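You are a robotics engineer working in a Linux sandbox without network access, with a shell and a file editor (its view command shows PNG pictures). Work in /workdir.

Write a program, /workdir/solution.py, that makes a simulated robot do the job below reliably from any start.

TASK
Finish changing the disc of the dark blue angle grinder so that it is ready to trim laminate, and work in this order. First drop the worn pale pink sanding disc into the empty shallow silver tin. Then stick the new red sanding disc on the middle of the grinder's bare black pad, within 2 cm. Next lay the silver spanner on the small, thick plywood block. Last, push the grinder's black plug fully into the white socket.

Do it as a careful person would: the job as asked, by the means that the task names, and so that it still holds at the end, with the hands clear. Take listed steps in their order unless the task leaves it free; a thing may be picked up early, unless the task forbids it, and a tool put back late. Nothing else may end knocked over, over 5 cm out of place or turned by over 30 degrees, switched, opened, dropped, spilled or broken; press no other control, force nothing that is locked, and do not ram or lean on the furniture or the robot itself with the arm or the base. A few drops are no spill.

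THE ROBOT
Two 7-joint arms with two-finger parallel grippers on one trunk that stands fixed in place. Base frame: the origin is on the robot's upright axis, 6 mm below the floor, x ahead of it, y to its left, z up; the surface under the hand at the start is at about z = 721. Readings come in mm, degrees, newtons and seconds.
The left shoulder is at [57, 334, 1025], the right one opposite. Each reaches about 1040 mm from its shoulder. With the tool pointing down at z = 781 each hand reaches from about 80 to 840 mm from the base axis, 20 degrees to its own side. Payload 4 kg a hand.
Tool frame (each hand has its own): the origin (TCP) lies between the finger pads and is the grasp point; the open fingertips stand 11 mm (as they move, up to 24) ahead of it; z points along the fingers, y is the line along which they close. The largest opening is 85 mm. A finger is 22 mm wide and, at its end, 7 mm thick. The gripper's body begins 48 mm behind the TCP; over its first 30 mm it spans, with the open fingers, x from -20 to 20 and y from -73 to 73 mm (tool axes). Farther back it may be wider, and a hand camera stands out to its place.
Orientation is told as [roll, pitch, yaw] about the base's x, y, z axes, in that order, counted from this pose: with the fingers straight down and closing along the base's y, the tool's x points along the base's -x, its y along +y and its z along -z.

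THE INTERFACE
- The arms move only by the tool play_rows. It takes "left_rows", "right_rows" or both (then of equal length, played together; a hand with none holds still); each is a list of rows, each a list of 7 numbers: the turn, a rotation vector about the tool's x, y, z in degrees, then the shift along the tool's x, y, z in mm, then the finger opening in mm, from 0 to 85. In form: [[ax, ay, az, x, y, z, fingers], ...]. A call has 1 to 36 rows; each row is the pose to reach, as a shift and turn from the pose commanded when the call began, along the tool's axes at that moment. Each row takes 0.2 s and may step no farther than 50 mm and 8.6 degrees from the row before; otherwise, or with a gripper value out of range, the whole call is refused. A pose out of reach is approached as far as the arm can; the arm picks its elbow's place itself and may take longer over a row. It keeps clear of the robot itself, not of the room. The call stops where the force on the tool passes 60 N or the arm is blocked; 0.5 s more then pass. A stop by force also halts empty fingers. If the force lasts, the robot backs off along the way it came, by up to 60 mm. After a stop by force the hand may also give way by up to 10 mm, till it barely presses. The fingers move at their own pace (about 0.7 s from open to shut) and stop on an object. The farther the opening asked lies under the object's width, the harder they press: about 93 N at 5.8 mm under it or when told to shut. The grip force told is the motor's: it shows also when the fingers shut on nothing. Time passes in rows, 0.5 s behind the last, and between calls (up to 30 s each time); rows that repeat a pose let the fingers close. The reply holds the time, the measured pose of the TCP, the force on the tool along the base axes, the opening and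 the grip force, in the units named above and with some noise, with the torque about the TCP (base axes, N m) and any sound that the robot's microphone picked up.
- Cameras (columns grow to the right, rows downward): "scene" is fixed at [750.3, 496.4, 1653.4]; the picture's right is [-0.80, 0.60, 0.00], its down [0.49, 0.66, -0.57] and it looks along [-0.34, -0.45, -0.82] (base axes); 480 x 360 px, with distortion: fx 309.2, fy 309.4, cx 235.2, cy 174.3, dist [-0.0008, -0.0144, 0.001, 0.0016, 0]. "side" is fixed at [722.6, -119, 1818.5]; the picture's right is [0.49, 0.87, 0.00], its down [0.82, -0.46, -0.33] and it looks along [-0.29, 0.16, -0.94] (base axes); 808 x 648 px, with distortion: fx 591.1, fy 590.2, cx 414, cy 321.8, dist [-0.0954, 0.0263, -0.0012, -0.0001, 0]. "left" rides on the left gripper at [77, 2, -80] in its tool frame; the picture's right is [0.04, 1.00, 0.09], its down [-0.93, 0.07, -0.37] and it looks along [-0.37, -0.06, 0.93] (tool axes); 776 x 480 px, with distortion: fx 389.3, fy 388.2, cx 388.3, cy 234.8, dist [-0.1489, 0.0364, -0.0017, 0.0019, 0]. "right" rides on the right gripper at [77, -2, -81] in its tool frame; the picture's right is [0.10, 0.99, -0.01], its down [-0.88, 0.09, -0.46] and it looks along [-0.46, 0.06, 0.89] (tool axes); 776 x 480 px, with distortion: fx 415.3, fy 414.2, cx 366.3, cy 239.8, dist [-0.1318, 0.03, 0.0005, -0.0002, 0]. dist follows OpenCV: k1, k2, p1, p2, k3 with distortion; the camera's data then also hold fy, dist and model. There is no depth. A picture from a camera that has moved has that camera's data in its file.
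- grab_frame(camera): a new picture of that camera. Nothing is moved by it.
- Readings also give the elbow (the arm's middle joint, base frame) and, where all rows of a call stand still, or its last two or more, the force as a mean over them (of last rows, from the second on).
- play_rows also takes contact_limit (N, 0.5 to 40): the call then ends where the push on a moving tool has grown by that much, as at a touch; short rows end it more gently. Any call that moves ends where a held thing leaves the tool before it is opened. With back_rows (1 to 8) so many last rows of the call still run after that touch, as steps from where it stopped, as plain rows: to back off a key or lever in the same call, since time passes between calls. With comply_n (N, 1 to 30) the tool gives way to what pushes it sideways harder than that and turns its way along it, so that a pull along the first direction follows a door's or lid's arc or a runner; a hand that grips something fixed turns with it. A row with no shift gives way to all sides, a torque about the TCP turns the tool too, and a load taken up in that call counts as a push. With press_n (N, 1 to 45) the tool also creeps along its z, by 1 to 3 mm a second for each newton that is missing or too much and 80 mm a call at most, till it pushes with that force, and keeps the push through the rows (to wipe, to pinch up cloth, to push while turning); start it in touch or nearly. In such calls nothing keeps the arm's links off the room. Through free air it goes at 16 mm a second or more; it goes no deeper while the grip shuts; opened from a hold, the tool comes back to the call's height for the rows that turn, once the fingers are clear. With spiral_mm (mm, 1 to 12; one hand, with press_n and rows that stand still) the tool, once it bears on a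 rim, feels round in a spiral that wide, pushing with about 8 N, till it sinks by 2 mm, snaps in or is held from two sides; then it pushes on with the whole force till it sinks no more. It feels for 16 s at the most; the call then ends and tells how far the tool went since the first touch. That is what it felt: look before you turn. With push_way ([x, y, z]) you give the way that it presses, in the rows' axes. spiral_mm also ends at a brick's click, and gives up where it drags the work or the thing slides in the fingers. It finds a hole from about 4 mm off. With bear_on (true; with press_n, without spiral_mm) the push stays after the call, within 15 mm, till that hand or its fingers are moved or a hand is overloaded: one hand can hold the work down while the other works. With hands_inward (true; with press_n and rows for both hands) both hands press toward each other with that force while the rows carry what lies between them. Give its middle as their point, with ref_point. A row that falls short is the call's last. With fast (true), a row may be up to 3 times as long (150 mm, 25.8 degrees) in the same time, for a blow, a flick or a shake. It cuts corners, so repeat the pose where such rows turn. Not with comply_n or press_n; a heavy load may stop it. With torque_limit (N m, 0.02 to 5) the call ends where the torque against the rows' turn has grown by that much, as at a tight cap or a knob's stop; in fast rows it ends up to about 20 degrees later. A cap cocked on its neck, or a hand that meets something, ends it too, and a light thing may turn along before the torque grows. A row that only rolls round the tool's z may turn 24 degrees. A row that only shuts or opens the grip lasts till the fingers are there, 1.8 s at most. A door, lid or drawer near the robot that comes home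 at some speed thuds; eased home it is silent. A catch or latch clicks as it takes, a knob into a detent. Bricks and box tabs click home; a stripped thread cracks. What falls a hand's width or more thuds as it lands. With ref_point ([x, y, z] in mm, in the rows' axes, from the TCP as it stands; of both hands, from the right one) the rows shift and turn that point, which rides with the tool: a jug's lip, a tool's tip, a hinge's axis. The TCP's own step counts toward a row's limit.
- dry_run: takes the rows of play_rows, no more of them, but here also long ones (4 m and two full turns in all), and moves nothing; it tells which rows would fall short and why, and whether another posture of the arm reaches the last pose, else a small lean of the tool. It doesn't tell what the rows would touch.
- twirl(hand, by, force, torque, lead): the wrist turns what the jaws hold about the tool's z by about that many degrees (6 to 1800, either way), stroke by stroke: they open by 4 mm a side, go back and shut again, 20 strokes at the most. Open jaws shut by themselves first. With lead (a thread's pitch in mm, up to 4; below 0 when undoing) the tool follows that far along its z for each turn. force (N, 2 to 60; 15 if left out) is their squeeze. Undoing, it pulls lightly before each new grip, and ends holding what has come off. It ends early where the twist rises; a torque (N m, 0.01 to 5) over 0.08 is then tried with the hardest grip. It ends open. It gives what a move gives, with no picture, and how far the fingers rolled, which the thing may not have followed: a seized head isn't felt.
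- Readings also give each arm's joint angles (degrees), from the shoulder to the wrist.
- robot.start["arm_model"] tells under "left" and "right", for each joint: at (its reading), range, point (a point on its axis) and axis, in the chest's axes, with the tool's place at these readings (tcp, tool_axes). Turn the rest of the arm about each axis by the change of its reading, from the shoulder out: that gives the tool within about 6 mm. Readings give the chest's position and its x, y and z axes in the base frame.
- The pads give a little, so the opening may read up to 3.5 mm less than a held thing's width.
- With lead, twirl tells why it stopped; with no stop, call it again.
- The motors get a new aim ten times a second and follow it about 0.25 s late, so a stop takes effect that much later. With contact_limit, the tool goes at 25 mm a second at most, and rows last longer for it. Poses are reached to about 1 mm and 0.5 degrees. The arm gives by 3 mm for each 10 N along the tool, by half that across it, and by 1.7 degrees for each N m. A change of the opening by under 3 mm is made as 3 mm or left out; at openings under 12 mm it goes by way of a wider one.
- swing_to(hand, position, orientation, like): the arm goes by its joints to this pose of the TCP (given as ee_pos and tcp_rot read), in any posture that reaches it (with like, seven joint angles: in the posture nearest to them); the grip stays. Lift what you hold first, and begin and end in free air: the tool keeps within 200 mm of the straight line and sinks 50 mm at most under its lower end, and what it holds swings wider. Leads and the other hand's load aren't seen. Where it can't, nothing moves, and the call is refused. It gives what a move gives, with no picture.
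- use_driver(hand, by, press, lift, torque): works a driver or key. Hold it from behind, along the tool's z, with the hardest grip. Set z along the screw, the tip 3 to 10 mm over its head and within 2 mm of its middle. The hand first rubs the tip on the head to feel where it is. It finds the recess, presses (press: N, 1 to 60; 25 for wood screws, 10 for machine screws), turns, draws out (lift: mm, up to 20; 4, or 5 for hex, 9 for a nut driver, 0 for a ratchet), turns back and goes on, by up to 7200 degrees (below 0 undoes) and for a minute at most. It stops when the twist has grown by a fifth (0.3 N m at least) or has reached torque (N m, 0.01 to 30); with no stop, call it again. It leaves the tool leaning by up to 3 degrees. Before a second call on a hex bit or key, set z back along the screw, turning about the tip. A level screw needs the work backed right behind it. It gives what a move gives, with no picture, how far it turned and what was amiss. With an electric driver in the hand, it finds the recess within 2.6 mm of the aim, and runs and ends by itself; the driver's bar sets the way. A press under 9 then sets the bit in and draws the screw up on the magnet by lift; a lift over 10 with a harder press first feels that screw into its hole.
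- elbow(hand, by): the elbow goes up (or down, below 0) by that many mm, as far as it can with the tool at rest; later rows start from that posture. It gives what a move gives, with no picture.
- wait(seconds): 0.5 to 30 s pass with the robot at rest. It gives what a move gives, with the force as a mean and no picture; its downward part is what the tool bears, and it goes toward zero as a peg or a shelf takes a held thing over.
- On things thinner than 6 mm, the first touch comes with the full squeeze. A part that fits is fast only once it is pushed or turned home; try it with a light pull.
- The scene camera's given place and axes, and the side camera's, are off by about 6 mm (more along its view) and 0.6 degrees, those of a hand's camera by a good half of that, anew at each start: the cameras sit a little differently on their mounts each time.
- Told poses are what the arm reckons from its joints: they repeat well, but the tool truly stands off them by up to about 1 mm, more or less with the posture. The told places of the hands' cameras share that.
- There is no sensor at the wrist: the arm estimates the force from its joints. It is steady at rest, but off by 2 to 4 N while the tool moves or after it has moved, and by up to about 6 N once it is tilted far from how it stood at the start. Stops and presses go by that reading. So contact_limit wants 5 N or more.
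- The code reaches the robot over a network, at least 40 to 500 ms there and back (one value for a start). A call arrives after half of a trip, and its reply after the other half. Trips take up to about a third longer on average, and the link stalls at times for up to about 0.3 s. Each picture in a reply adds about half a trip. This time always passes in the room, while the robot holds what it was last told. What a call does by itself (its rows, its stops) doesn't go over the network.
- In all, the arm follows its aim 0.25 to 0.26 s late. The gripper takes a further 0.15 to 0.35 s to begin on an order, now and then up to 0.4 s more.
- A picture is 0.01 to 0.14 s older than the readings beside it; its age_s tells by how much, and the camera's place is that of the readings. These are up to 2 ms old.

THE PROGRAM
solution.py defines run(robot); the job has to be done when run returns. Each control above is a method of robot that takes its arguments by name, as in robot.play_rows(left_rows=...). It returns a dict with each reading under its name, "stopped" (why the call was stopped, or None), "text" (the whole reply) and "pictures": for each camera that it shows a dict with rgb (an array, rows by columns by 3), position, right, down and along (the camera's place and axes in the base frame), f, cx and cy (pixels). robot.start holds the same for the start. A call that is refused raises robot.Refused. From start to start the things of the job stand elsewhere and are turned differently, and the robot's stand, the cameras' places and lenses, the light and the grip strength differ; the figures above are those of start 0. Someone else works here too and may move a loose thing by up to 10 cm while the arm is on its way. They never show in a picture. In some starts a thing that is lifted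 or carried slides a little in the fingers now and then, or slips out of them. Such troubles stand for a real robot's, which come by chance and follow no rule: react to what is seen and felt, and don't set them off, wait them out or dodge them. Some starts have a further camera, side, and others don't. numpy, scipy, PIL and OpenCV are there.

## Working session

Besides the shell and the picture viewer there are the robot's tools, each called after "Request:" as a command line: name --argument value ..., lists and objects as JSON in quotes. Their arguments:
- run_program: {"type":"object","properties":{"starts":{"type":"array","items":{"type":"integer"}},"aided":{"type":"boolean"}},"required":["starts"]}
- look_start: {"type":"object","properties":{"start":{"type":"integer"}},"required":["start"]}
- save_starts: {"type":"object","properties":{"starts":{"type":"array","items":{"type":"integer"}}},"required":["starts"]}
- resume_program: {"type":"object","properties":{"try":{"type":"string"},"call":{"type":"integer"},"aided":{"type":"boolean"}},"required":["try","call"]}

Start 0 reads:
time_s: 0.0
left_ee_pos: [412.5, 203.6, 1091.6]
left_tcp_rot: [-0.1, -0.1, 0.0]
left_ft_force: [0.0, 0.0, 0.0]
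left_ft_torque: [0.0, 0.0, 0.0]
left_width: 85.2
left_grasp_force: 0.0
left_joint angles: [-33.8, 26.2, -81.6, 87.3, 25.9, 88.6, 132.6]
left_elbow: [203.9, 439.1, 1405.0]
right_ee_pos: [410.0, -209.2, 1085.2]
right_tcp_rot: [0.0, -0.1, 0.1]
right_ft_force: [0.0, 0.0, 0.0]
right_ft_torque: [0.0, 0.0, 0.0]
right_width: 85.2
right_grasp_force: 0.0
right_joint angles: [-29.2, 16.9, -63.6, 89.1, 15.2, 83.3, 144.8]
right_elbow: [158.0, -395.1, 1428.9]
chest position: [0.2, -0.0, 1024.8]
chest axes: [[1.0, 0.0, 0.0], [0.0, 1.0, 0.0], [0.0, 0.0, 1.0]]
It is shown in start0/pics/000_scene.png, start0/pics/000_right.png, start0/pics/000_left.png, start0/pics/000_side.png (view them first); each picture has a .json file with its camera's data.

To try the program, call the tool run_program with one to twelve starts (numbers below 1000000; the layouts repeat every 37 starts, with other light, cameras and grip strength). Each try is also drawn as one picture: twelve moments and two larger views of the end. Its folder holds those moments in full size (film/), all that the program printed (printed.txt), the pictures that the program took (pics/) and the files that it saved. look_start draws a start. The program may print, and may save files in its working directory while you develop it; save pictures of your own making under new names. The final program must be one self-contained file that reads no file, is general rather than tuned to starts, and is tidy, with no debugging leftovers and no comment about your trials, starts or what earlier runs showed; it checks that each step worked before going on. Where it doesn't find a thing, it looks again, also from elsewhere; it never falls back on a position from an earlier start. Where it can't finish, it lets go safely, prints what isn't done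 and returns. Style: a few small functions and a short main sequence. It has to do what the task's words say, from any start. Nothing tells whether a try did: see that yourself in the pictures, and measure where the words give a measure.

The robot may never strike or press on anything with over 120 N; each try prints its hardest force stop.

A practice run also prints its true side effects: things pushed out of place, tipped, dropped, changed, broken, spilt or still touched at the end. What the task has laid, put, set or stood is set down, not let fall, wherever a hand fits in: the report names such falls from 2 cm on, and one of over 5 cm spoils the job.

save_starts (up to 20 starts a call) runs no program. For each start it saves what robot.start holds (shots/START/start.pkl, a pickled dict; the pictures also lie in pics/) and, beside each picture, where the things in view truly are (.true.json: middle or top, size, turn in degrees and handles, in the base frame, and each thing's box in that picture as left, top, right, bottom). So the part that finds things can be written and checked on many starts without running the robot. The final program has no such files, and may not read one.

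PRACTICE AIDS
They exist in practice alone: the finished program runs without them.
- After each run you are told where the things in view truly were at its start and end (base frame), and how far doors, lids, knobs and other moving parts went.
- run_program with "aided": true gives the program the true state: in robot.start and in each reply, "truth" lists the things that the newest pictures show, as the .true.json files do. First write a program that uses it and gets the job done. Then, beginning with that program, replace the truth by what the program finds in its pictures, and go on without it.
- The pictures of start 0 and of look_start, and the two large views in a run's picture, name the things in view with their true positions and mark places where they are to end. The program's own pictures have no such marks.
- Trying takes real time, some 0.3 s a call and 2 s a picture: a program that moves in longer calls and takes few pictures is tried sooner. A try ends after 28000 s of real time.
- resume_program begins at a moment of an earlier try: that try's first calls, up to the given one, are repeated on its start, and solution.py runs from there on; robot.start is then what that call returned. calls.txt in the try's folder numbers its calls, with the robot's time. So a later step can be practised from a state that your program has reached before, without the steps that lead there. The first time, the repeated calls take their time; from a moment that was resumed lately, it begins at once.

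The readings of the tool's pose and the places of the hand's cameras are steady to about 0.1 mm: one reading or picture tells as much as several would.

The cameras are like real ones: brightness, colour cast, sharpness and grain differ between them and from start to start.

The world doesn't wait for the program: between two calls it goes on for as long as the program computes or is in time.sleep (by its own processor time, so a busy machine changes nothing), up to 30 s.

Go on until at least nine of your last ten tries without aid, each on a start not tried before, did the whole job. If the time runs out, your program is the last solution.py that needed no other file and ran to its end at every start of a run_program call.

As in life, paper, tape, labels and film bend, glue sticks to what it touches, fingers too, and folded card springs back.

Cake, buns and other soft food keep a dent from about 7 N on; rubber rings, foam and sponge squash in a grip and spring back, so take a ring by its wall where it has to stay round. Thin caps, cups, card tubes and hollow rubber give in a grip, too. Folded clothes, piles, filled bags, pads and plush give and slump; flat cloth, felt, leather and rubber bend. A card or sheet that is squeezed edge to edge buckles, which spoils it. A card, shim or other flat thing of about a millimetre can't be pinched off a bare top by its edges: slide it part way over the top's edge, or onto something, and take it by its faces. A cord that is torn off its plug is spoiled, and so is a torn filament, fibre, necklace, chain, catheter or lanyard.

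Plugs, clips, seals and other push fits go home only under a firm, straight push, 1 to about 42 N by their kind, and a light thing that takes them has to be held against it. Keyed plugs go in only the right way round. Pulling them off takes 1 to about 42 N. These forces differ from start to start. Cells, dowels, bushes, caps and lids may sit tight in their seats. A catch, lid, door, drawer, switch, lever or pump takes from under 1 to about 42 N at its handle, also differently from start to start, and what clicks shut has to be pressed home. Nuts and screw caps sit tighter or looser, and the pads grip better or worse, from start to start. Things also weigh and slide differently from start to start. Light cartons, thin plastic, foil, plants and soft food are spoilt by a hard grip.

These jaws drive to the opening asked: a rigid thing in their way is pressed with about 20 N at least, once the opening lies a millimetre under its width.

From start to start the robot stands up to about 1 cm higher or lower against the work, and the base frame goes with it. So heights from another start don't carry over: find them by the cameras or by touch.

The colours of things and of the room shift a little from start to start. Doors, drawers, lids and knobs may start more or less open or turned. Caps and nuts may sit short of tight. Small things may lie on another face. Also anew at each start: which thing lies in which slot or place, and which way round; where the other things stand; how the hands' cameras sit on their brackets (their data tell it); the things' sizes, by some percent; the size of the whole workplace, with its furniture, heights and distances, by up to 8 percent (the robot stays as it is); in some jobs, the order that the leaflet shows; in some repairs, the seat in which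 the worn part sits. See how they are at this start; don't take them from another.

```bash
cd /workdir; ls -laR . | head -50; cat start0/pics/*.json; nproc; free -g; python3 -c "import cv2, scipy, numpy; print(cv2.__version__, scipy.__version__, numpy.__version__)"; pip list 2>/dev/null
```

```text
.:
total 16
drwxr-xr-x  4 agent agent 4096 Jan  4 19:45 .
drwxr-xr-x 22 root  root  4096 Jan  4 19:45 ..
drwxr-xr-x  2 agent agent 4096 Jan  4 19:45 pics
drwxr-xr-x  3 agent agent 4096 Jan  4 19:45 start0

./pics:
total 8
drwxr-xr-x 2 agent agent 4096 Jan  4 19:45 .
drwxr-xr-x 4 agent agent 4096 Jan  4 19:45 ..

./start0:
total 12
drwxr-xr-x 3 agent agent 4096 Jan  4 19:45 .
drwxr-xr-x 4 agent agent 4096 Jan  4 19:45 ..
drwxr-xr-x 2 agent agent 4096 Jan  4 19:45 pics

./start0/pics:
total 2008
drwxr-xr-x 2 agent agent   4096 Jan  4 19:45 .
drwxr-xr-x 3 agent agent   4096 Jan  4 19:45 ..
-rw-r--r-- 1 agent agent    276 Jan  1  1970 000_left.json
-rw-r--r-- 1 agent agent 560210 Jan  1  1970 000_left.png
-rw-r--r-- 1 agent agent    274 Jan  1  1970 000_right.json
-rw-r--r-- 1 agent agent 470846 Jan  1  1970 000_right.png
-rw-r--r-- 1 agent agent    274 Jan  1  1970 000_scene.json
-rw-r--r-- 1 agent agent 286277 Jan  1  1970 000_scene.png
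-rw-r--r-- 1 agent agent    276 Jan  1  1970 000_side.json
-rw-r--r-- 1 agent agent 710723 Jan  1  1970 000_side.png
{"position": [335.6, 205.9, 1172.0], "right": [-0.0433, 0.9952, -0.0877], "down": [0.9272, 0.0727, 0.3674], "along": [0.372, -0.0654, -0.9259], "f": 389.3, "cx": 388.3, "cy": 234.8, "fy": 388.2, "dist": [-0.1489, 0.0364, -0.0017, 0.0019, 0], "model": "radial", "age_s": 0.035}{"position": [332.1, -210.5, 1165.8], "right": [-0.1067, 0.9942, 0.0104], "down": [0.8809, 0.0896, 0.4648], "along": [0.4612, 0.0587, -0.8854], "f": 415.3, "cx": 366.3, "cy": 239.8, "fy": 414.2, "dist": [-0.1318, 0.03, 0.0005, -0.0002, 0], "model": "radial", "age_s": 0.048}{"position": [750.3, 496.4, 1653.4], "right": [-0.8004, 0.5994, 0.0], "down": [0.4934, 0.6589, -0.5678], "along": [-0.3404, -0.4545, -0.8231], "f": 309.2, "cx": 235.2, "cy": 174.3, "fy": 309.4, "dist": [-0.0008, -0.0144, 0.001, 0.0016, 0], "model": "radial", "age_s": 0.109}{"position": [722.6, -119.0, 1818.5], "right": [0.4924, 0.8703, 0.0], "down": [0.8217, -0.4649, -0.3296], "along": [-0.2869, 0.1623, -0.9441], "f": 591.1, "cx": 414.0, "cy": 321.8, "fy": 590.2, "dist": [-0.0954, 0.0263, -0.0012, -0.0001, 0], "model": "radial", "age_s": 0.115}2
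               total        used        free      shared  buff/cache   available
Mem:               3           0           3           0           0           3
Swap:              0           0           0
4.12.0 1.16.1 2.3.5
```

View /workdir/start0/pics/000_scene.png

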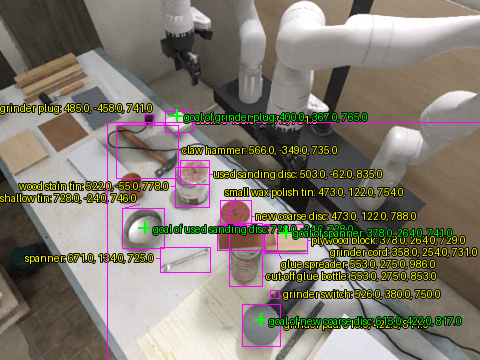

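View /workdir/start0/pics/000_right.png

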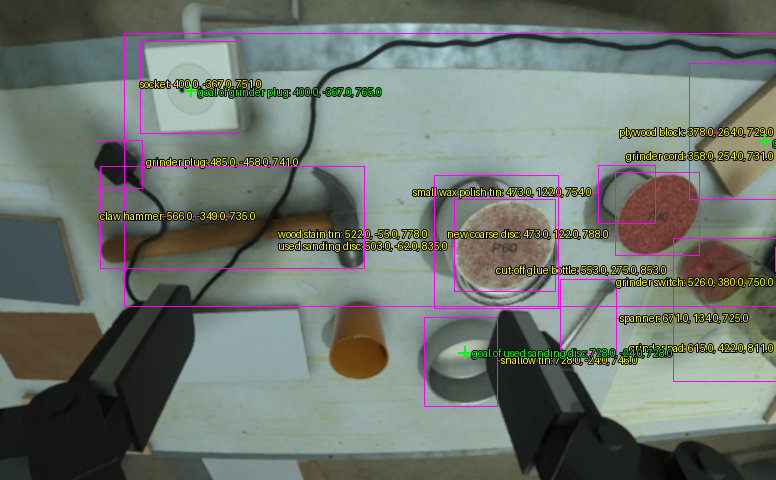

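View /workdir/start0/pics/000_left.png

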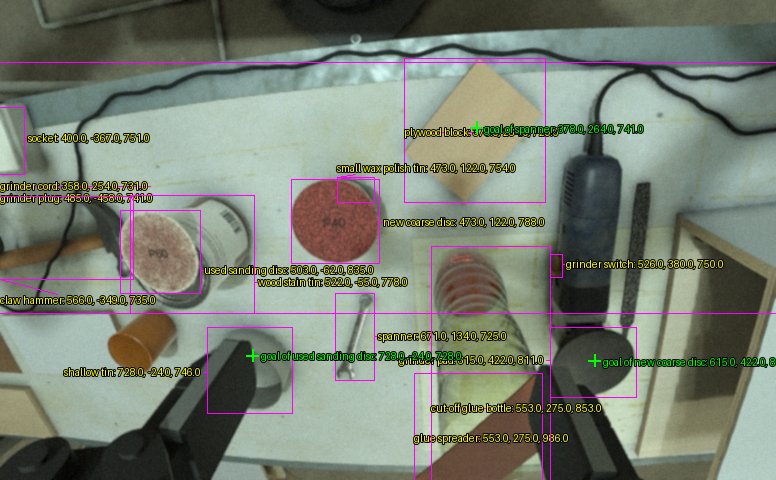

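View /workdir/start0/pics/000_side.png

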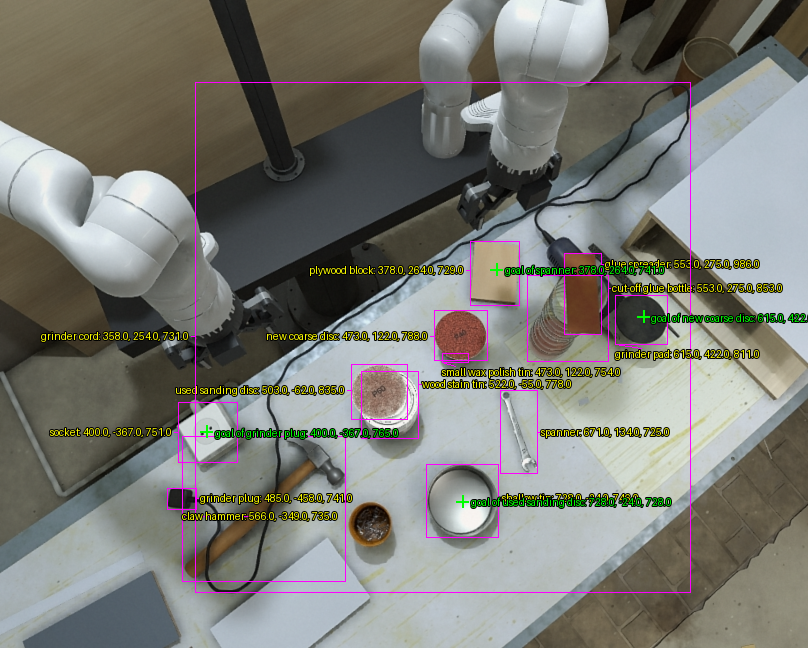

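Request:
save_starts --starts '[0,1,2,3,4,5,6,7,8,9,10,11,12,13,14,15,16,17,18,19]'

```text
shots/0: start.pkl, pics/000_scene.true.json, pics/000_right.true.json, pics/000_left.true.json, pics/000_side.true.json
shots/1: start.pkl, pics/000_scene.true.json, pics/000_right.true.json, pics/000_left.true.json, pics/000_side.true.json
shots/2: start.pkl, pics/000_scene.true.json, pics/000_right.true.json, pics/000_left.true.json, pics/000_side.true.json
shots/3: start.pkl, pics/000_scene.true.json, pics/000_right.true.json, pics/000_left.true.json, pics/000_side.true.json
shots/4: start.pkl, pics/000_scene.true.json, pics/000_right.true.json, pics/000_left.true.json, pics/000_side.true.json
shots/5: start.pkl, pics/000_scene.true.json, pics/000_right.true.json, pics/000_left.true.json, pics/000_side.true.json
shots/6: start.pkl, pics/000_scene.true.json, pics/000_right.true.json, pics/000_left.true.json, pics/000_side.true.json
shots/7: start.pkl, pics/000_scene.true.json, pics/000_right.true.json, pics/000_left.true.json, pics/000_side.true.json
shots/8: start.pkl, pics/000_scene.true.json, pics/000_right.true.json, pics/000_left.true.json, pics/000_side.true.json
shots/9: start.pkl, pics/000_scene.true.json, pics/000_right.true.json, pics/000_left.true.json, pics/000_side.true.json
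shots/10: start.pkl, pics/000_scene.true.json, pics/000_right.true.json, pics/000_left.true.json, pics/000_side.true.json
shots/11: start.pkl, pics/000_scene.true.json, pics/000_right.true.json, pics/000_left.true.json, pics/000_side.true.json
shots/12: start.pkl, pics/000_scene.true.json, pics/000_right.true.json, pics/000_left.true.json, pics/000_side.true.json
shots/13: start.pkl, pics/000_scene.true.json, pics/000_right.true.json, pics/000_left.true.json, pics/000_side.true.json
shots/14: start.pkl, pics/000_scene.true.json, pics/000_right.true.json, pics/000_left.true.json, pics/000_side.true.json
shots/15: start.pkl, pics/000_scene.true.json, pics/000_right.true.json, pics/000_left.true.json, pics/000_side.true.json
shots/16: start.pkl, pics/000_scene.true.json, pics/000_right.true.json, pics/000_left.true.json, pics/000_side.true.json
shots/17: start.pkl, pics/000_scene.true.json, pics/000_right.true.json, pics/000_left.true.json, pics/000_side.true.json
shots/18: start.pkl, pics/000_scene.true.json, pics/000_right.true.json, pics/000_left.true.json, pics/000_side.true.json
shots/19: start.pkl, pics/000_scene.true.json, pics/000_right.true.json, pics/000_left.true.json, pics/000_side.true.json
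```

```bash
cd /workdir; ls shots/0 shots/0/pics; for c in scene side left right; do echo $c; cat shots/0/pics/000_$c.true.json; echo; done; python3 -c "
import pickle
d=pickle.load(open('shots/0/start.pkl','rb'))
for k,v in d.items():
    if k=='pictures':
        for c,p in v.items(): print(c,{a:(b if a!='rgb' else b.shape) for a,b in p.items()})
    else: print(k,repr(v))
"; python3 -c "import torch" ; python3 -c "import sklearn"; python3 -c "import matplotlib"; which gcc g++ cc; python3 --version
```

```text
shots/0:
pics
start.pkl

shots/0/pics:
000_left.json
000_left.png
000_left.true.json
000_right.json
000_right.png
000_right.true.json
000_scene.json
000_scene.png
000_scene.true.json
000_side.json
000_side.png
000_side.true.json
scene
{"time_s": 0.0, "things": [{"name": "used sanding disc", "centre": [503.0, -62.0, 835.0], "size": [95.0, 95.0, 1.0], "yaw": 97.0, "tilt": 0, "foot_top_z": [834.0, 835.0], "box": [180, 160, 209, 184]}, {"name": "shallow tin", "centre": [728.0, -24.0, 746.0], "size": [123.0, 120.0, 49.0], "yaw": -179.0, "tilt": 0, "foot_top_z": [721.0, 770.0], "box": [122, 208, 164, 248]}, {"name": "new coarse disc", "centre": [473.0, 122.0, 788.0], "size": [95.0, 95.0, 1.0], "yaw": 97.0, "tilt": 0, "foot_top_z": [787.0, 789.0], "box": [220, 200, 251, 227]}, {"name": "grinder pad face", "top": [615.0, 422.0, 817.0], "size": [99.0, 99.0], "yaw": 97.0}, {"name": "spanner", "centre": [671.0, 134.0, 725.0], "size": [157.0, 27.0, 8.0], "yaw": -13.0, "tilt": 1, "foot_top_z": [720.0, 730.0], "handles": [[672.0, 133.0, 725.0]], "box": [160, 247, 210, 272]}, {"name": "plywood block", "centre": [378.0, 264.0, 729.0], "size": [127.0, 91.0, 16.0], "yaw": -35.0, "tilt": 0, "foot_top_z": [721.0, 738.0], "box": [264, 224, 307, 253]}, {"name": "grinder plug", "centre":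 [485.0, -458.0, 741.0], "size": [34.0, 38.0, 41.0], "yaw": 147.0, "tilt": 14, "foot_top_z": [717.0, 766.0], "box": [144, 114, 154, 125]}, {"name": "socket", "centre": [400.0, -367.0, 751.0], "size": [84.0, 84.0, 22.0], "yaw": 97.0, "tilt": 0, "foot_top_z": [740.0, 762.0], "box": [165, 111, 192, 132]}, {"name": "glue spreader", "centre": [553.0, 275.0, 986.0], "size": [133.0, 50.0, 1.0], "yaw": 149.0, "tilt": 0, "foot_top_z": [986.0, 987.0], "box": [217, 225, 277, 250]}, {"name": "cut-off glue bottle", "centre": [553.0, 275.0, 853.0], "size": [81.0, 79.0, 264.0], "yaw": 124.0, "tilt": 0, "foot_top_z": [721.0, 986.0], "box": [229, 223, 262, 286]}, {"name": "small wax polish tin", "centre": [473.0, 122.0, 754.0], "size": [68.0, 68.0, 66.0], "yaw": 97.0, "tilt": 0, "foot_top_z": [721.0, 787.0], "box": [225, 224, 245, 229]}, {"name": "wood stain tin", "centre": [522.0, -55.0, 778.0], "size": [103.0, 103.0, 113.0], "yaw": 97.0, "tilt": 0, "foot_top_z": [721.0, 834.0], "box": [175, 167, 209, 207]}, {"name": "grinder cord", "centre": [358.0, 254.0, 731.0], "corners": [[174.0, 912.0, 723.0], [499.0, -437.0, 759.0], [671.0, -440.0, 757.0], [208.0, 919.0, 724.0]], "top_z": 763.0, "box": [107, 122, 489, 364]}, {"name": "claw hammer", "centre": [566.0, -349.0, 735.0], "size": [314.0, 120.0, 28.0], "yaw": 104.0, "tilt": 1, "foot_top_z": [719.0, 751.0], "handles": [[586.0, -421.0, 736.0]], "box": [116, 125, 178, 178]}, {"name": "grinder switch", "centre": [526.0, 380.0, 750.0], "handles": [[532.0, 377.0, 750.0]], "moves": "slides", "axis": [0.99, 0.12, 0.0], "now": 0.0, "shut_open": [0.0, 10.0], "box": [270, 290, 279, 298]}, {"name": "grinder pad", "centre": [615.0, 422.0, 811.0], "moves": "turns", "axis": [0.0, 0.0, 1.0], "pivot": [615.0, 422.0, 809.0], "now": 0.0, "shut_open": [0.0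, 360.0], "box": [242, 304, 280, 346]}]}
side
{"time_s": 0.0, "things": [{"name": "used sanding disc", "centre": [503.0, -62.0, 835.0], "size": [95.0, 95.0, 1.0], "yaw": 97.0, "tilt": 0, "foot_top_z": [834.0, 835.0], "box": [351, 364, 407, 419]}, {"name": "shallow tin", "centre": [728.0, -24.0, 746.0], "size": [123.0, 120.0, 49.0], "yaw": -179.0, "tilt": 0, "foot_top_z": [721.0, 770.0], "box": [426, 464, 498, 537]}, {"name": "new coarse disc", "centre": [473.0, 122.0, 788.0], "size": [95.0, 95.0, 1.0], "yaw": 97.0, "tilt": 0, "foot_top_z": [787.0, 789.0], "box": [434, 310, 487, 360]}, {"name": "grinder pad face", "top": [615.0, 422.0, 817.0], "size": [99.0, 99.0], "yaw": 97.0}, {"name": "spanner", "centre": [671.0, 134.0, 725.0], "size": [157.0, 27.0, 8.0], "yaw": -13.0, "tilt": 1, "foot_top_z": [720.0, 730.0], "handles": [[672.0, 133.0, 725.0]], "box": [500, 390, 537, 473]}, {"name": "plywood block", "centre": [378.0, 264.0, 729.0], "size": [127.0, 91.0, 16.0], "yaw": -35.0, "tilt": 0, "foot_top_z": [721.0, 738.0], "box": [470, 241, 519, 305]}, {"name": "grinder plug", "centre": [485.0, -458.0, 741.0], "size": [34.0, 38.0, 41.0], "yaw": 147.0, "tilt": 14, "foot_top_z": [717.0, 766.0], "box": [167, 488, 196, 509]}, {"name": "socket", "centre": [400.0, -367.0, 751.0], "size": [84.0, 84.0, 22.0], "yaw": 97.0, "tilt": 0, "foot_top_z": [740.0, 762.0], "box": [178, 402, 237, 462]}, {"name": "glue spreader", "centre": [553.0, 275.0, 986.0], "size": [133.0, 50.0, 1.0], "yaw": 149.0, "tilt": 0, "foot_top_z": [986.0, 987.0], "box": [564, 253, 601, 334]}, {"name": "cut-off glue bottle", "centre": [553.0, 275.0, 853.0], "size": [81.0, 79.0, 264.0], "yaw": 124.0, "tilt": 0, "foot_top_z": [721.0, 986.0], "box": [527, 275, 608, 361]}, {"name": "small wax polish tin", "centre": [473.0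, 122.0, 754.0], "size": [68.0, 68.0, 66.0], "yaw": 97.0, "tilt": 0, "foot_top_z": [721.0, 787.0], "box": [442, 353, 468, 362]}, {"name": "wood stain tin", "centre": [522.0, -55.0, 778.0], "size": [103.0, 103.0, 113.0], "yaw": 97.0, "tilt": 0, "foot_top_z": [721.0, 834.0], "box": [361, 371, 418, 438]}, {"name": "grinder cord", "centre": [358.0, 254.0, 731.0], "corners": [[174.0, 912.0, 723.0], [499.0, -437.0, 759.0], [671.0, -440.0, 757.0], [208.0, 919.0, 724.0]], "top_z": 763.0, "box": [195, 82, 690, 592]}, {"name": "claw hammer", "centre": [566.0, -349.0, 735.0], "size": [314.0, 120.0, 28.0], "yaw": 104.0, "tilt": 1, "foot_top_z": [719.0, 751.0], "handles": [[586.0, -421.0, 736.0]], "box": [182, 436, 345, 581]}, {"name": "grinder switch", "centre": [526.0, 380.0, 750.0], "handles": [[532.0, 377.0, 750.0]], "moves": "slides", "axis": [0.99, 0.12, 0.0], "now": 0.0, "shut_open": [0.0, 10.0]}, {"name": "grinder pad", "centre": [615.0, 422.0, 811.0], "moves": "turns", "axis": [0.0, 0.0, 1.0], "pivot": [615.0, 422.0, 809.0], "now": 0.0, "shut_open": [0.0, 360.0], "box": [615, 295, 667, 344]}]}
left
{"time_s": 0.0, "things": [{"name": "used sanding disc", "centre": [503.0, -62.0, 835.0], "size": [95.0, 95.0, 1.0], "yaw": 97.0, "tilt": 0, "foot_top_z": [834.0, 835.0], "box": [120, 210, 200, 293]}, {"name": "shallow tin", "centre": [728.0, -24.0, 746.0], "size": [123.0, 120.0, 49.0], "yaw": -179.0, "tilt": 0, "foot_top_z": [721.0, 770.0], "box": [207, 327, 292, 413]}, {"name": "new coarse disc", "centre": [473.0, 122.0, 788.0], "size": [95.0, 95.0, 1.0], "yaw": 97.0, "tilt": 0, "foot_top_z": [787.0, 789.0], "box": [291, 179, 379, 263]}, {"name": "grinder pad face", "top": [615.0, 422.0, 817.0], "size": [99.0, 99.0], "yaw": 97.0}, {"name": "spanner", "centre": [671.0, 134.0, 725.0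], "size": [157.0, 27.0, 8.0], "yaw": -13.0, "tilt": 1, "foot_top_z": [720.0, 730.0], "handles": [[672.0, 133.0, 725.0]], "box": [335, 293, 374, 380]}, {"name": "plywood block", "centre": [378.0, 264.0, 729.0], "size": [127.0, 91.0, 16.0], "yaw": -35.0, "tilt": 0, "foot_top_z": [721.0, 738.0], "box": [404, 58, 545, 202]}, {"name": "grinder plug", "centre": [485.0, -458.0, 741.0], "size": [34.0, 38.0, 41.0], "yaw": 147.0, "tilt": 14, "foot_top_z": [717.0, 766.0], "box": [-19, 190, -12, 203]}, {"name": "socket", "centre": [400.0, -367.0, 751.0], "size": [84.0, 84.0, 22.0], "yaw": 97.0, "tilt": 0, "foot_top_z": [740.0, 762.0], "box": [-19, 107, 24, 174]}, {"name": "glue spreader", "centre": [553.0, 275.0, 986.0], "size": [133.0, 50.0, 1.0], "yaw": 149.0, "tilt": 0, "foot_top_z": [986.0, 987.0], "box": [414, 373, 542, 506]}, {"name": "cut-off glue bottle", "centre": [553.0, 275.0, 853.0], "size": [81.0, 79.0, 264.0], "yaw": 124.0, "tilt": 0, "foot_top_z": [721.0, 986.0], "box": [431, 246, 550, 483]}, {"name": "small wax polish tin", "centre": [473.0, 122.0, 754.0], "size": [68.0, 68.0, 66.0], "yaw": 97.0, "tilt": 0, "foot_top_z": [721.0, 787.0], "box": [337, 177, 374, 202]}, {"name": "wood stain tin", "centre": [522.0, -55.0, 778.0], "size": [103.0, 103.0, 113.0], "yaw": 97.0, "tilt": 0, "foot_top_z": [721.0, 834.0], "box": [130, 195, 254, 313]}, {"name": "grinder cord", "centre": [358.0, 254.0, 731.0], "corners": [[174.0, 912.0, 723.0], [499.0, -437.0, 759.0], [671.0, -440.0, 757.0], [208.0, 919.0, 724.0]], "top_z": 763.0, "box": [-18, 62, 801, 313]}, {"name": "claw hammer", "centre": [566.0, -349.0, 735.0], "size": [314.0, 120.0, 28.0], "yaw": 104.0, "tilt": 1, "foot_top_z": [719.0, 751.0], "handles": [[586.0, -421.0, 736.0]], "box": [-19, 196, 133, 279]}, {"name": "grinder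 switch", "centre": [526.0, 380.0, 750.0], "handles": [[532.0, 377.0, 750.0]], "moves": "slides", "axis": [0.99, 0.12, 0.0], "now": 0.0, "shut_open": [0.0, 10.0], "box": [550, 254, 562, 277]}, {"name": "grinder pad", "centre": [615.0, 422.0, 811.0], "moves": "turns", "axis": [0.0, 0.0, 1.0], "pivot": [615.0, 422.0, 809.0], "now": 0.0, "shut_open": [0.0, 360.0], "box": [550, 327, 636, 397]}]}
right
{"time_s": 0.0, "things": [{"name": "used sanding disc", "centre": [503.0, -62.0, 835.0], "size": [95.0, 95.0, 1.0], "yaw": 97.0, "tilt": 0, "foot_top_z": [834.0, 835.0], "box": [454, 199, 555, 291]}, {"name": "shallow tin", "centre": [728.0, -24.0, 746.0], "size": [123.0, 120.0, 49.0], "yaw": -179.0, "tilt": 0, "foot_top_z": [721.0, 770.0], "box": [424, 317, 497, 406]}, {"name": "new coarse disc", "centre": [473.0, 122.0, 788.0], "size": [95.0, 95.0, 1.0], "yaw": 97.0, "tilt": 0, "foot_top_z": [787.0, 789.0], "box": [615, 172, 699, 255]}, {"name": "grinder pad face", "top": [615.0, 422.0, 817.0], "size": [99.0, 99.0], "yaw": 97.0}, {"name": "spanner", "centre": [671.0, 134.0, 725.0], "size": [157.0, 27.0, 8.0], "yaw": -13.0, "tilt": 1, "foot_top_z": [720.0, 730.0], "handles": [[672.0, 133.0, 725.0]], "box": [560, 279, 616, 353]}, {"name": "plywood block", "centre": [378.0, 264.0, 729.0], "size": [127.0, 91.0, 16.0], "yaw": -35.0, "tilt": 0, "foot_top_z": [721.0, 738.0], "box": [689, 63, 786, 199]}, {"name": "grinder plug", "centre": [485.0, -458.0, 741.0], "size": [34.0, 38.0, 41.0], "yaw": 147.0, "tilt": 14, "foot_top_z": [717.0, 766.0], "box": [93, 140, 142, 188]}, {"name": "socket", "centre": [400.0, -367.0, 751.0], "size": [84.0, 84.0, 22.0], "yaw": 97.0, "tilt": 0, "foot_top_z": [740.0, 762.0], "box": [140, 41, 241, 133]}, {"name": "glue spreader", "centre": [553.0, 275.0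, 986.0], "size": [133.0, 50.0, 1.0], "yaw": 149.0, "tilt": 0, "foot_top_z": [986.0, 987.0]}, {"name": "cut-off glue bottle", "centre": [553.0, 275.0, 853.0], "size": [81.0, 79.0, 264.0], "yaw": 124.0, "tilt": 0, "foot_top_z": [721.0, 986.0], "box": [673, 238, 786, 381]}, {"name": "small wax polish tin", "centre": [473.0, 122.0, 754.0], "size": [68.0, 68.0, 66.0], "yaw": 97.0, "tilt": 0, "foot_top_z": [721.0, 787.0], "box": [598, 165, 655, 223]}, {"name": "wood stain tin", "centre": [522.0, -55.0, 778.0], "size": [103.0, 103.0, 113.0], "yaw": 97.0, "tilt": 0, "foot_top_z": [721.0, 834.0], "box": [434, 175, 558, 308]}, {"name": "grinder cord", "centre": [358.0, 254.0, 731.0], "corners": [[174.0, 912.0, 723.0], [499.0, -437.0, 759.0], [671.0, -440.0, 757.0], [208.0, 919.0, 724.0]], "top_z": 763.0, "box": [124, 33, 786, 306]}, {"name": "claw hammer", "centre": [566.0, -349.0, 735.0], "size": [314.0, 120.0, 28.0], "yaw": 104.0, "tilt": 1, "foot_top_z": [719.0, 751.0], "handles": [[586.0, -421.0, 736.0]], "box": [100, 166, 364, 268]}, {"name": "grinder switch", "centre": [526.0, 380.0, 750.0], "handles": [[532.0, 377.0, 750.0]], "moves": "slides", "axis": [0.99, 0.12, 0.0], "now": 0.0, "shut_open": [0.0, 10.0], "box": [775, 247, 786, 267]}, {"name": "grinder pad", "centre": [615.0, 422.0, 811.0], "moves": "turns", "axis": [0.0, 0.0, 1.0], "pivot": [615.0, 422.0, 809.0], "now": 0.0, "shut_open": [0.0, 360.0], "box": [779, 344, 785, 366]}]}
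stopped None
text 'time_s: 0.0\nleft_ee_pos: [412.5, 203.6, 1091.6]\nleft_tcp_rot: [-0.1, -0.1, 0.0]\nleft_ft_force: [0.0, 0.0, 0.0]\nleft_ft_torque: [0.0, 0.0, 0.0]\nleft_width: 85.2\nleft_grasp_force: 0.0\nleft_joint angles: [-33.8, 26.2, -81.6, 87.3, 25.9, 88.6, 132.6]\nleft_elbow: [203.9, 439.1, 1405.0]\nright_ee_pos: [410.0, -209.2, 1085.2]\nright_tcp_rot: [0.0, -0.1, 0.1]\nright_ft_force: [0.0, 0.0, 0.0]\nright_ft_torque: [0.0, 0.0, 0.0]\nright_width: 85.2\nright_grasp_force: 0.0\nright_joint angles: [-29.2, 16.9, -63.6, 89.1, 15.2, 83.3, 144.8]\nright_elbow: [158.0, -395.1, 1428.9]\nchest position: [0.2, -0.0, 1024.8]\nchest axes: [[1.0, 0.0, 0.0], [0.0, 1.0, 0.0], [0.0, 0.0, 1.0]]'
time_s 0.0
left_ee_pos [412.5, 203.6, 1091.6]
left_tcp_rot [-0.1, -0.1, 0.0]
left_ft_force [0.0, 0.0, 0.0]
left_ft_torque [0.0, 0.0, 0.0]
left_width 85.2
left_grasp_force 0.0
left_joint angles [-33.8, 26.2, -81.6, 87.3, 25.9, 88.6, 132.6]
left_elbow [203.9, 439.1, 1405.0]
right_ee_pos [410.0, -209.2, 1085.2]
right_tcp_rot [0.0, -0.1, 0.1]
right_ft_force [0.0, 0.0, 0.0]
right_ft_torque [0.0, 0.0, 0.0]
right_width 85.2
right_grasp_force 0.0
right_joint angles [-29.2, 16.9, -63.6, 89.1, 15.2, 83.3, 144.8]
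right_elbow [158.0, -395.1, 1428.9]
chest position [0.2, -0.0, 1024.8]
chest axes [[1.0, 0.0, 0.0], [0.0, 1.0, 0.0], [0.0, 0.0, 1.0]]
scene {'position': array([ 750.3,  496.4, 1653.4]), 'right': array([-0.8004,  0.5994,  0.    ]), 'down': array([ 0.4934,  0.6589, -0.5678]), 'along': array([-0.3404, -0.4545, -0.8231]), 'f': 309.2, 'cx': 235.2, 'cy': 174.3, 'fy': 309.4, 'dist': array([-0.0008, -0.0144,  0.001 ,  0.0016,  0.    ]), 'model': 'radial', 'age_s': 0.109, 'rgb': (360, 480, 3)}
right {'position': array([ 332.1, -210.5, 1165.8]), 'right': array([-0.1067,  0.9942,  0.0104]), 'down': array([0.8809, 0.0896, 0.4648]), 'along': array([ 0.4612,  0.0587, -0.8854]), 'f': 415.3, 'cx': 366.3, 'cy': 239.8, 'fy': 414.2, 'dist': array([-0.1318,  0.03  ,  0.0005, -0.0002,  0.    ]), 'model': 'radial', 'age_s': 0.048, 'rgb': (480, 776, 3)}
left {'position': array([ 335.6,  205.9, 1172. ]), 'right': array([-0.0433,  0.9952, -0.0877]), 'down': array([0.9272, 0.0727, 0.3674]), 'along': array([ 0.372 , -0.0654, -0.9259]), 'f': 389.3, 'cx': 388.3, 'cy': 234.8, 'fy': 388.2, 'dist': array([-0.1489,  0.0364, -0.0017,  0.0019,  0.    ]), 'model': 'radial', 'age_s': 0.035, 'rgb': (480, 776, 3)}
side {'position': array([ 722.6, -119. , 1818.5]), 'right': array([0.4924, 0.8703, 0.    ]), 'down': array([ 0.8217, -0.4649, -0.3296]), 'along': array([-0.2869,  0.1623, -0.9441]), 'f': 591.1, 'cx': 414.0, 'cy': 321.8, 'fy': 590.2, 'dist': array([-0.0954,  0.0263, -0.0012, -0.0001,  0.    ]), 'model': 'radial', 'age_s': 0.115, 'rgb': (648, 808, 3)}
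arm_model {'left': {'at': [-33.81, 26.22, -81.59, 87.27, 25.95, 88.65, 132.56], 'range': [[-175.0, 175.0], [-126.0, 126.0], [-175.0, 175.0], [2.0, 145.0], [-175.0, 175.0], [-117.0, 117.0], [-175.0, 175.0]], 'point': [[60.0, 330.0, -128.4], [57.0, 334.5, 0.0], [130.7, 391.5, 188.7], [203.8, 439.3, 380.2], [340.5, 281.9, 378.5], [412.0, 203.8, 376.2], [412.1, 203.5, 208.7]], 'axis': [[0.0, 0.0, -1.0], [-0.5564, 0.8309, 0.0], [0.3671, 0.2458, 0.8971], [0.656, 0.6154, -0.4371], [0.6762, -0.7364, -0.0218], [0.7365, 0.6764, 0.0004], [0.0015, -0.001, -1.0]], 'slides': [False, False, False, False, False, False, False], 'tcp': [412.4, 203.3, 66.7], 'tool_axes': [[-1.0, -0.0001, -0.0015], [-0.0001, 1.0, -0.001], [0.0015, -0.001, -1.0]]}, 'right': {'at': [-29.19, 16.92, -63.64, 89.12, 15.24, 83.32, 144.85], 'range': [[-175.0, 175.0], [-126.0, 126.0], [-175.0, 175.0], [2.0, 145.0], [-175.0, 175.0], [-117.0, 117.0], [-175.0, 175.0]], 'point': [[60.0, -330.0, -128.4], [57.4, -334.7, 0.0], [107.7, -370.1, 201.3], [157.8, -394.8, 404.2], [323.6, -270.3, 382.0], [409.4, -209.5, 369.9], [409.6, -209.2, 202.4]], 'axis': [[0.0, 0.0, 1.0], [0.4877, 0.873, 0.0], [-0.2541, 0.1419, -0.9567], [-0.5318, 0.8057, 0.2607], [-0.8117, -0.5728, 0.1146], [-0.5766, 0.817, -0.0004], [-0.0017, -0.0007, 1.0]], 'slides': [False, False, False, False, False, False, False], 'tcp': [409.9, -209.1, 60.4], 'tool_axes': [[-1.0, -0.001, -0.0017], [-0.0011, 1.0, 0.0007], [0.0017, 0.0007, -1.0]]}}
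Python 3.13.15Traceback (most recent call last):
  File "<string>", line 1, in <module>
    import torch
ModuleNotFoundError: No module named 'torch'
Traceback (most recent call last):
  File "<string>", line 1, in <module>
    import sklearn
ModuleNotFoundError: No module named 'sklearn'
Traceback (most recent call last):
  File "<string>", line 1, in <module>
    import matplotlib
ModuleNotFoundError: No module named 'matplotlib'
which: no gcc in (/usr/local/sbin:/usr/local/bin:/usr/sbin:/usr/bin:/sbin:/bin)
which: no g++ in (/usr/local/sbin:/usr/local/bin:/usr/sbin:/usr/bin:/sbin:/bin)
which: no cc in (/usr/local/sbin:/usr/local/bin:/usr/sbin:/usr/bin:/sbin:/bin)
```

Request:
save_starts --starts '[20,21,22,23,24,25,26,27,28,29,30,31,32,33,34,35,36,37,38,39]'

```text
shots/20: start.pkl, pics/000_scene.true.json, pics/000_right.true.json, pics/000_left.true.json, pics/000_side.true.json
shots/21: start.pkl, pics/000_scene.true.json, pics/000_right.true.json, pics/000_left.true.json, pics/000_side.true.json
shots/22: start.pkl, pics/000_scene.true.json, pics/000_right.true.json, pics/000_left.true.json, pics/000_side.true.json
shots/23: start.pkl, pics/000_scene.true.json, pics/000_right.true.json, pics/000_left.true.json, pics/000_side.true.json
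shots/24: start.pkl, pics/000_scene.true.json, pics/000_right.true.json, pics/000_left.true.json, pics/000_side.true.json
shots/25: start.pkl, pics/000_scene.true.json, pics/000_right.true.json, pics/000_left.true.json, pics/000_side.true.json
shots/26: start.pkl, pics/000_scene.true.json, pics/000_right.true.json, pics/000_left.true.json, pics/000_side.true.json
shots/27: start.pkl, pics/000_scene.true.json, pics/000_right.true.json, pics/000_left.true.json, pics/000_side.true.json
shots/28: start.pkl, pics/000_scene.true.json, pics/000_right.true.json, pics/000_left.true.json, pics/000_side.true.json
shots/29: start.pkl, pics/000_scene.true.json, pics/000_right.true.json, pics/000_left.true.json, pics/000_side.true.json
shots/30: start.pkl, pics/000_scene.true.json, pics/000_right.true.json, pics/000_left.true.json, pics/000_side.true.json
shots/31: start.pkl, pics/000_scene.true.json, pics/000_right.true.json, pics/000_left.true.json, pics/000_side.true.json
shots/32: start.pkl, pics/000_scene.true.json, pics/000_right.true.json, pics/000_left.true.json, pics/000_side.true.json
shots/33: start.pkl, pics/000_scene.true.json, pics/000_right.true.json, pics/000_left.true.json, pics/000_side.true.json
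shots/34: start.pkl, pics/000_scene.true.json, pics/000_right.true.json, pics/000_left.true.json, pics/000_side.true.json
shots/35: start.pkl, pics/000_scene.true.json, pics/000_right.true.json, pics/000_left.true.json, pics/000_side.true.json
shots/36: start.pkl, 
shots/37: start.pkl, pics/000_scene.true.json, pics/000_right.true.json, pics/000_left.true.json, pics/000_side.true.json
shots/38: start.pkl, pics/000_scene.true.json, pics/000_right.true.json, pics/000_left.true.json, pics/000_side.true.json
shots/39: start.pkl, 
```

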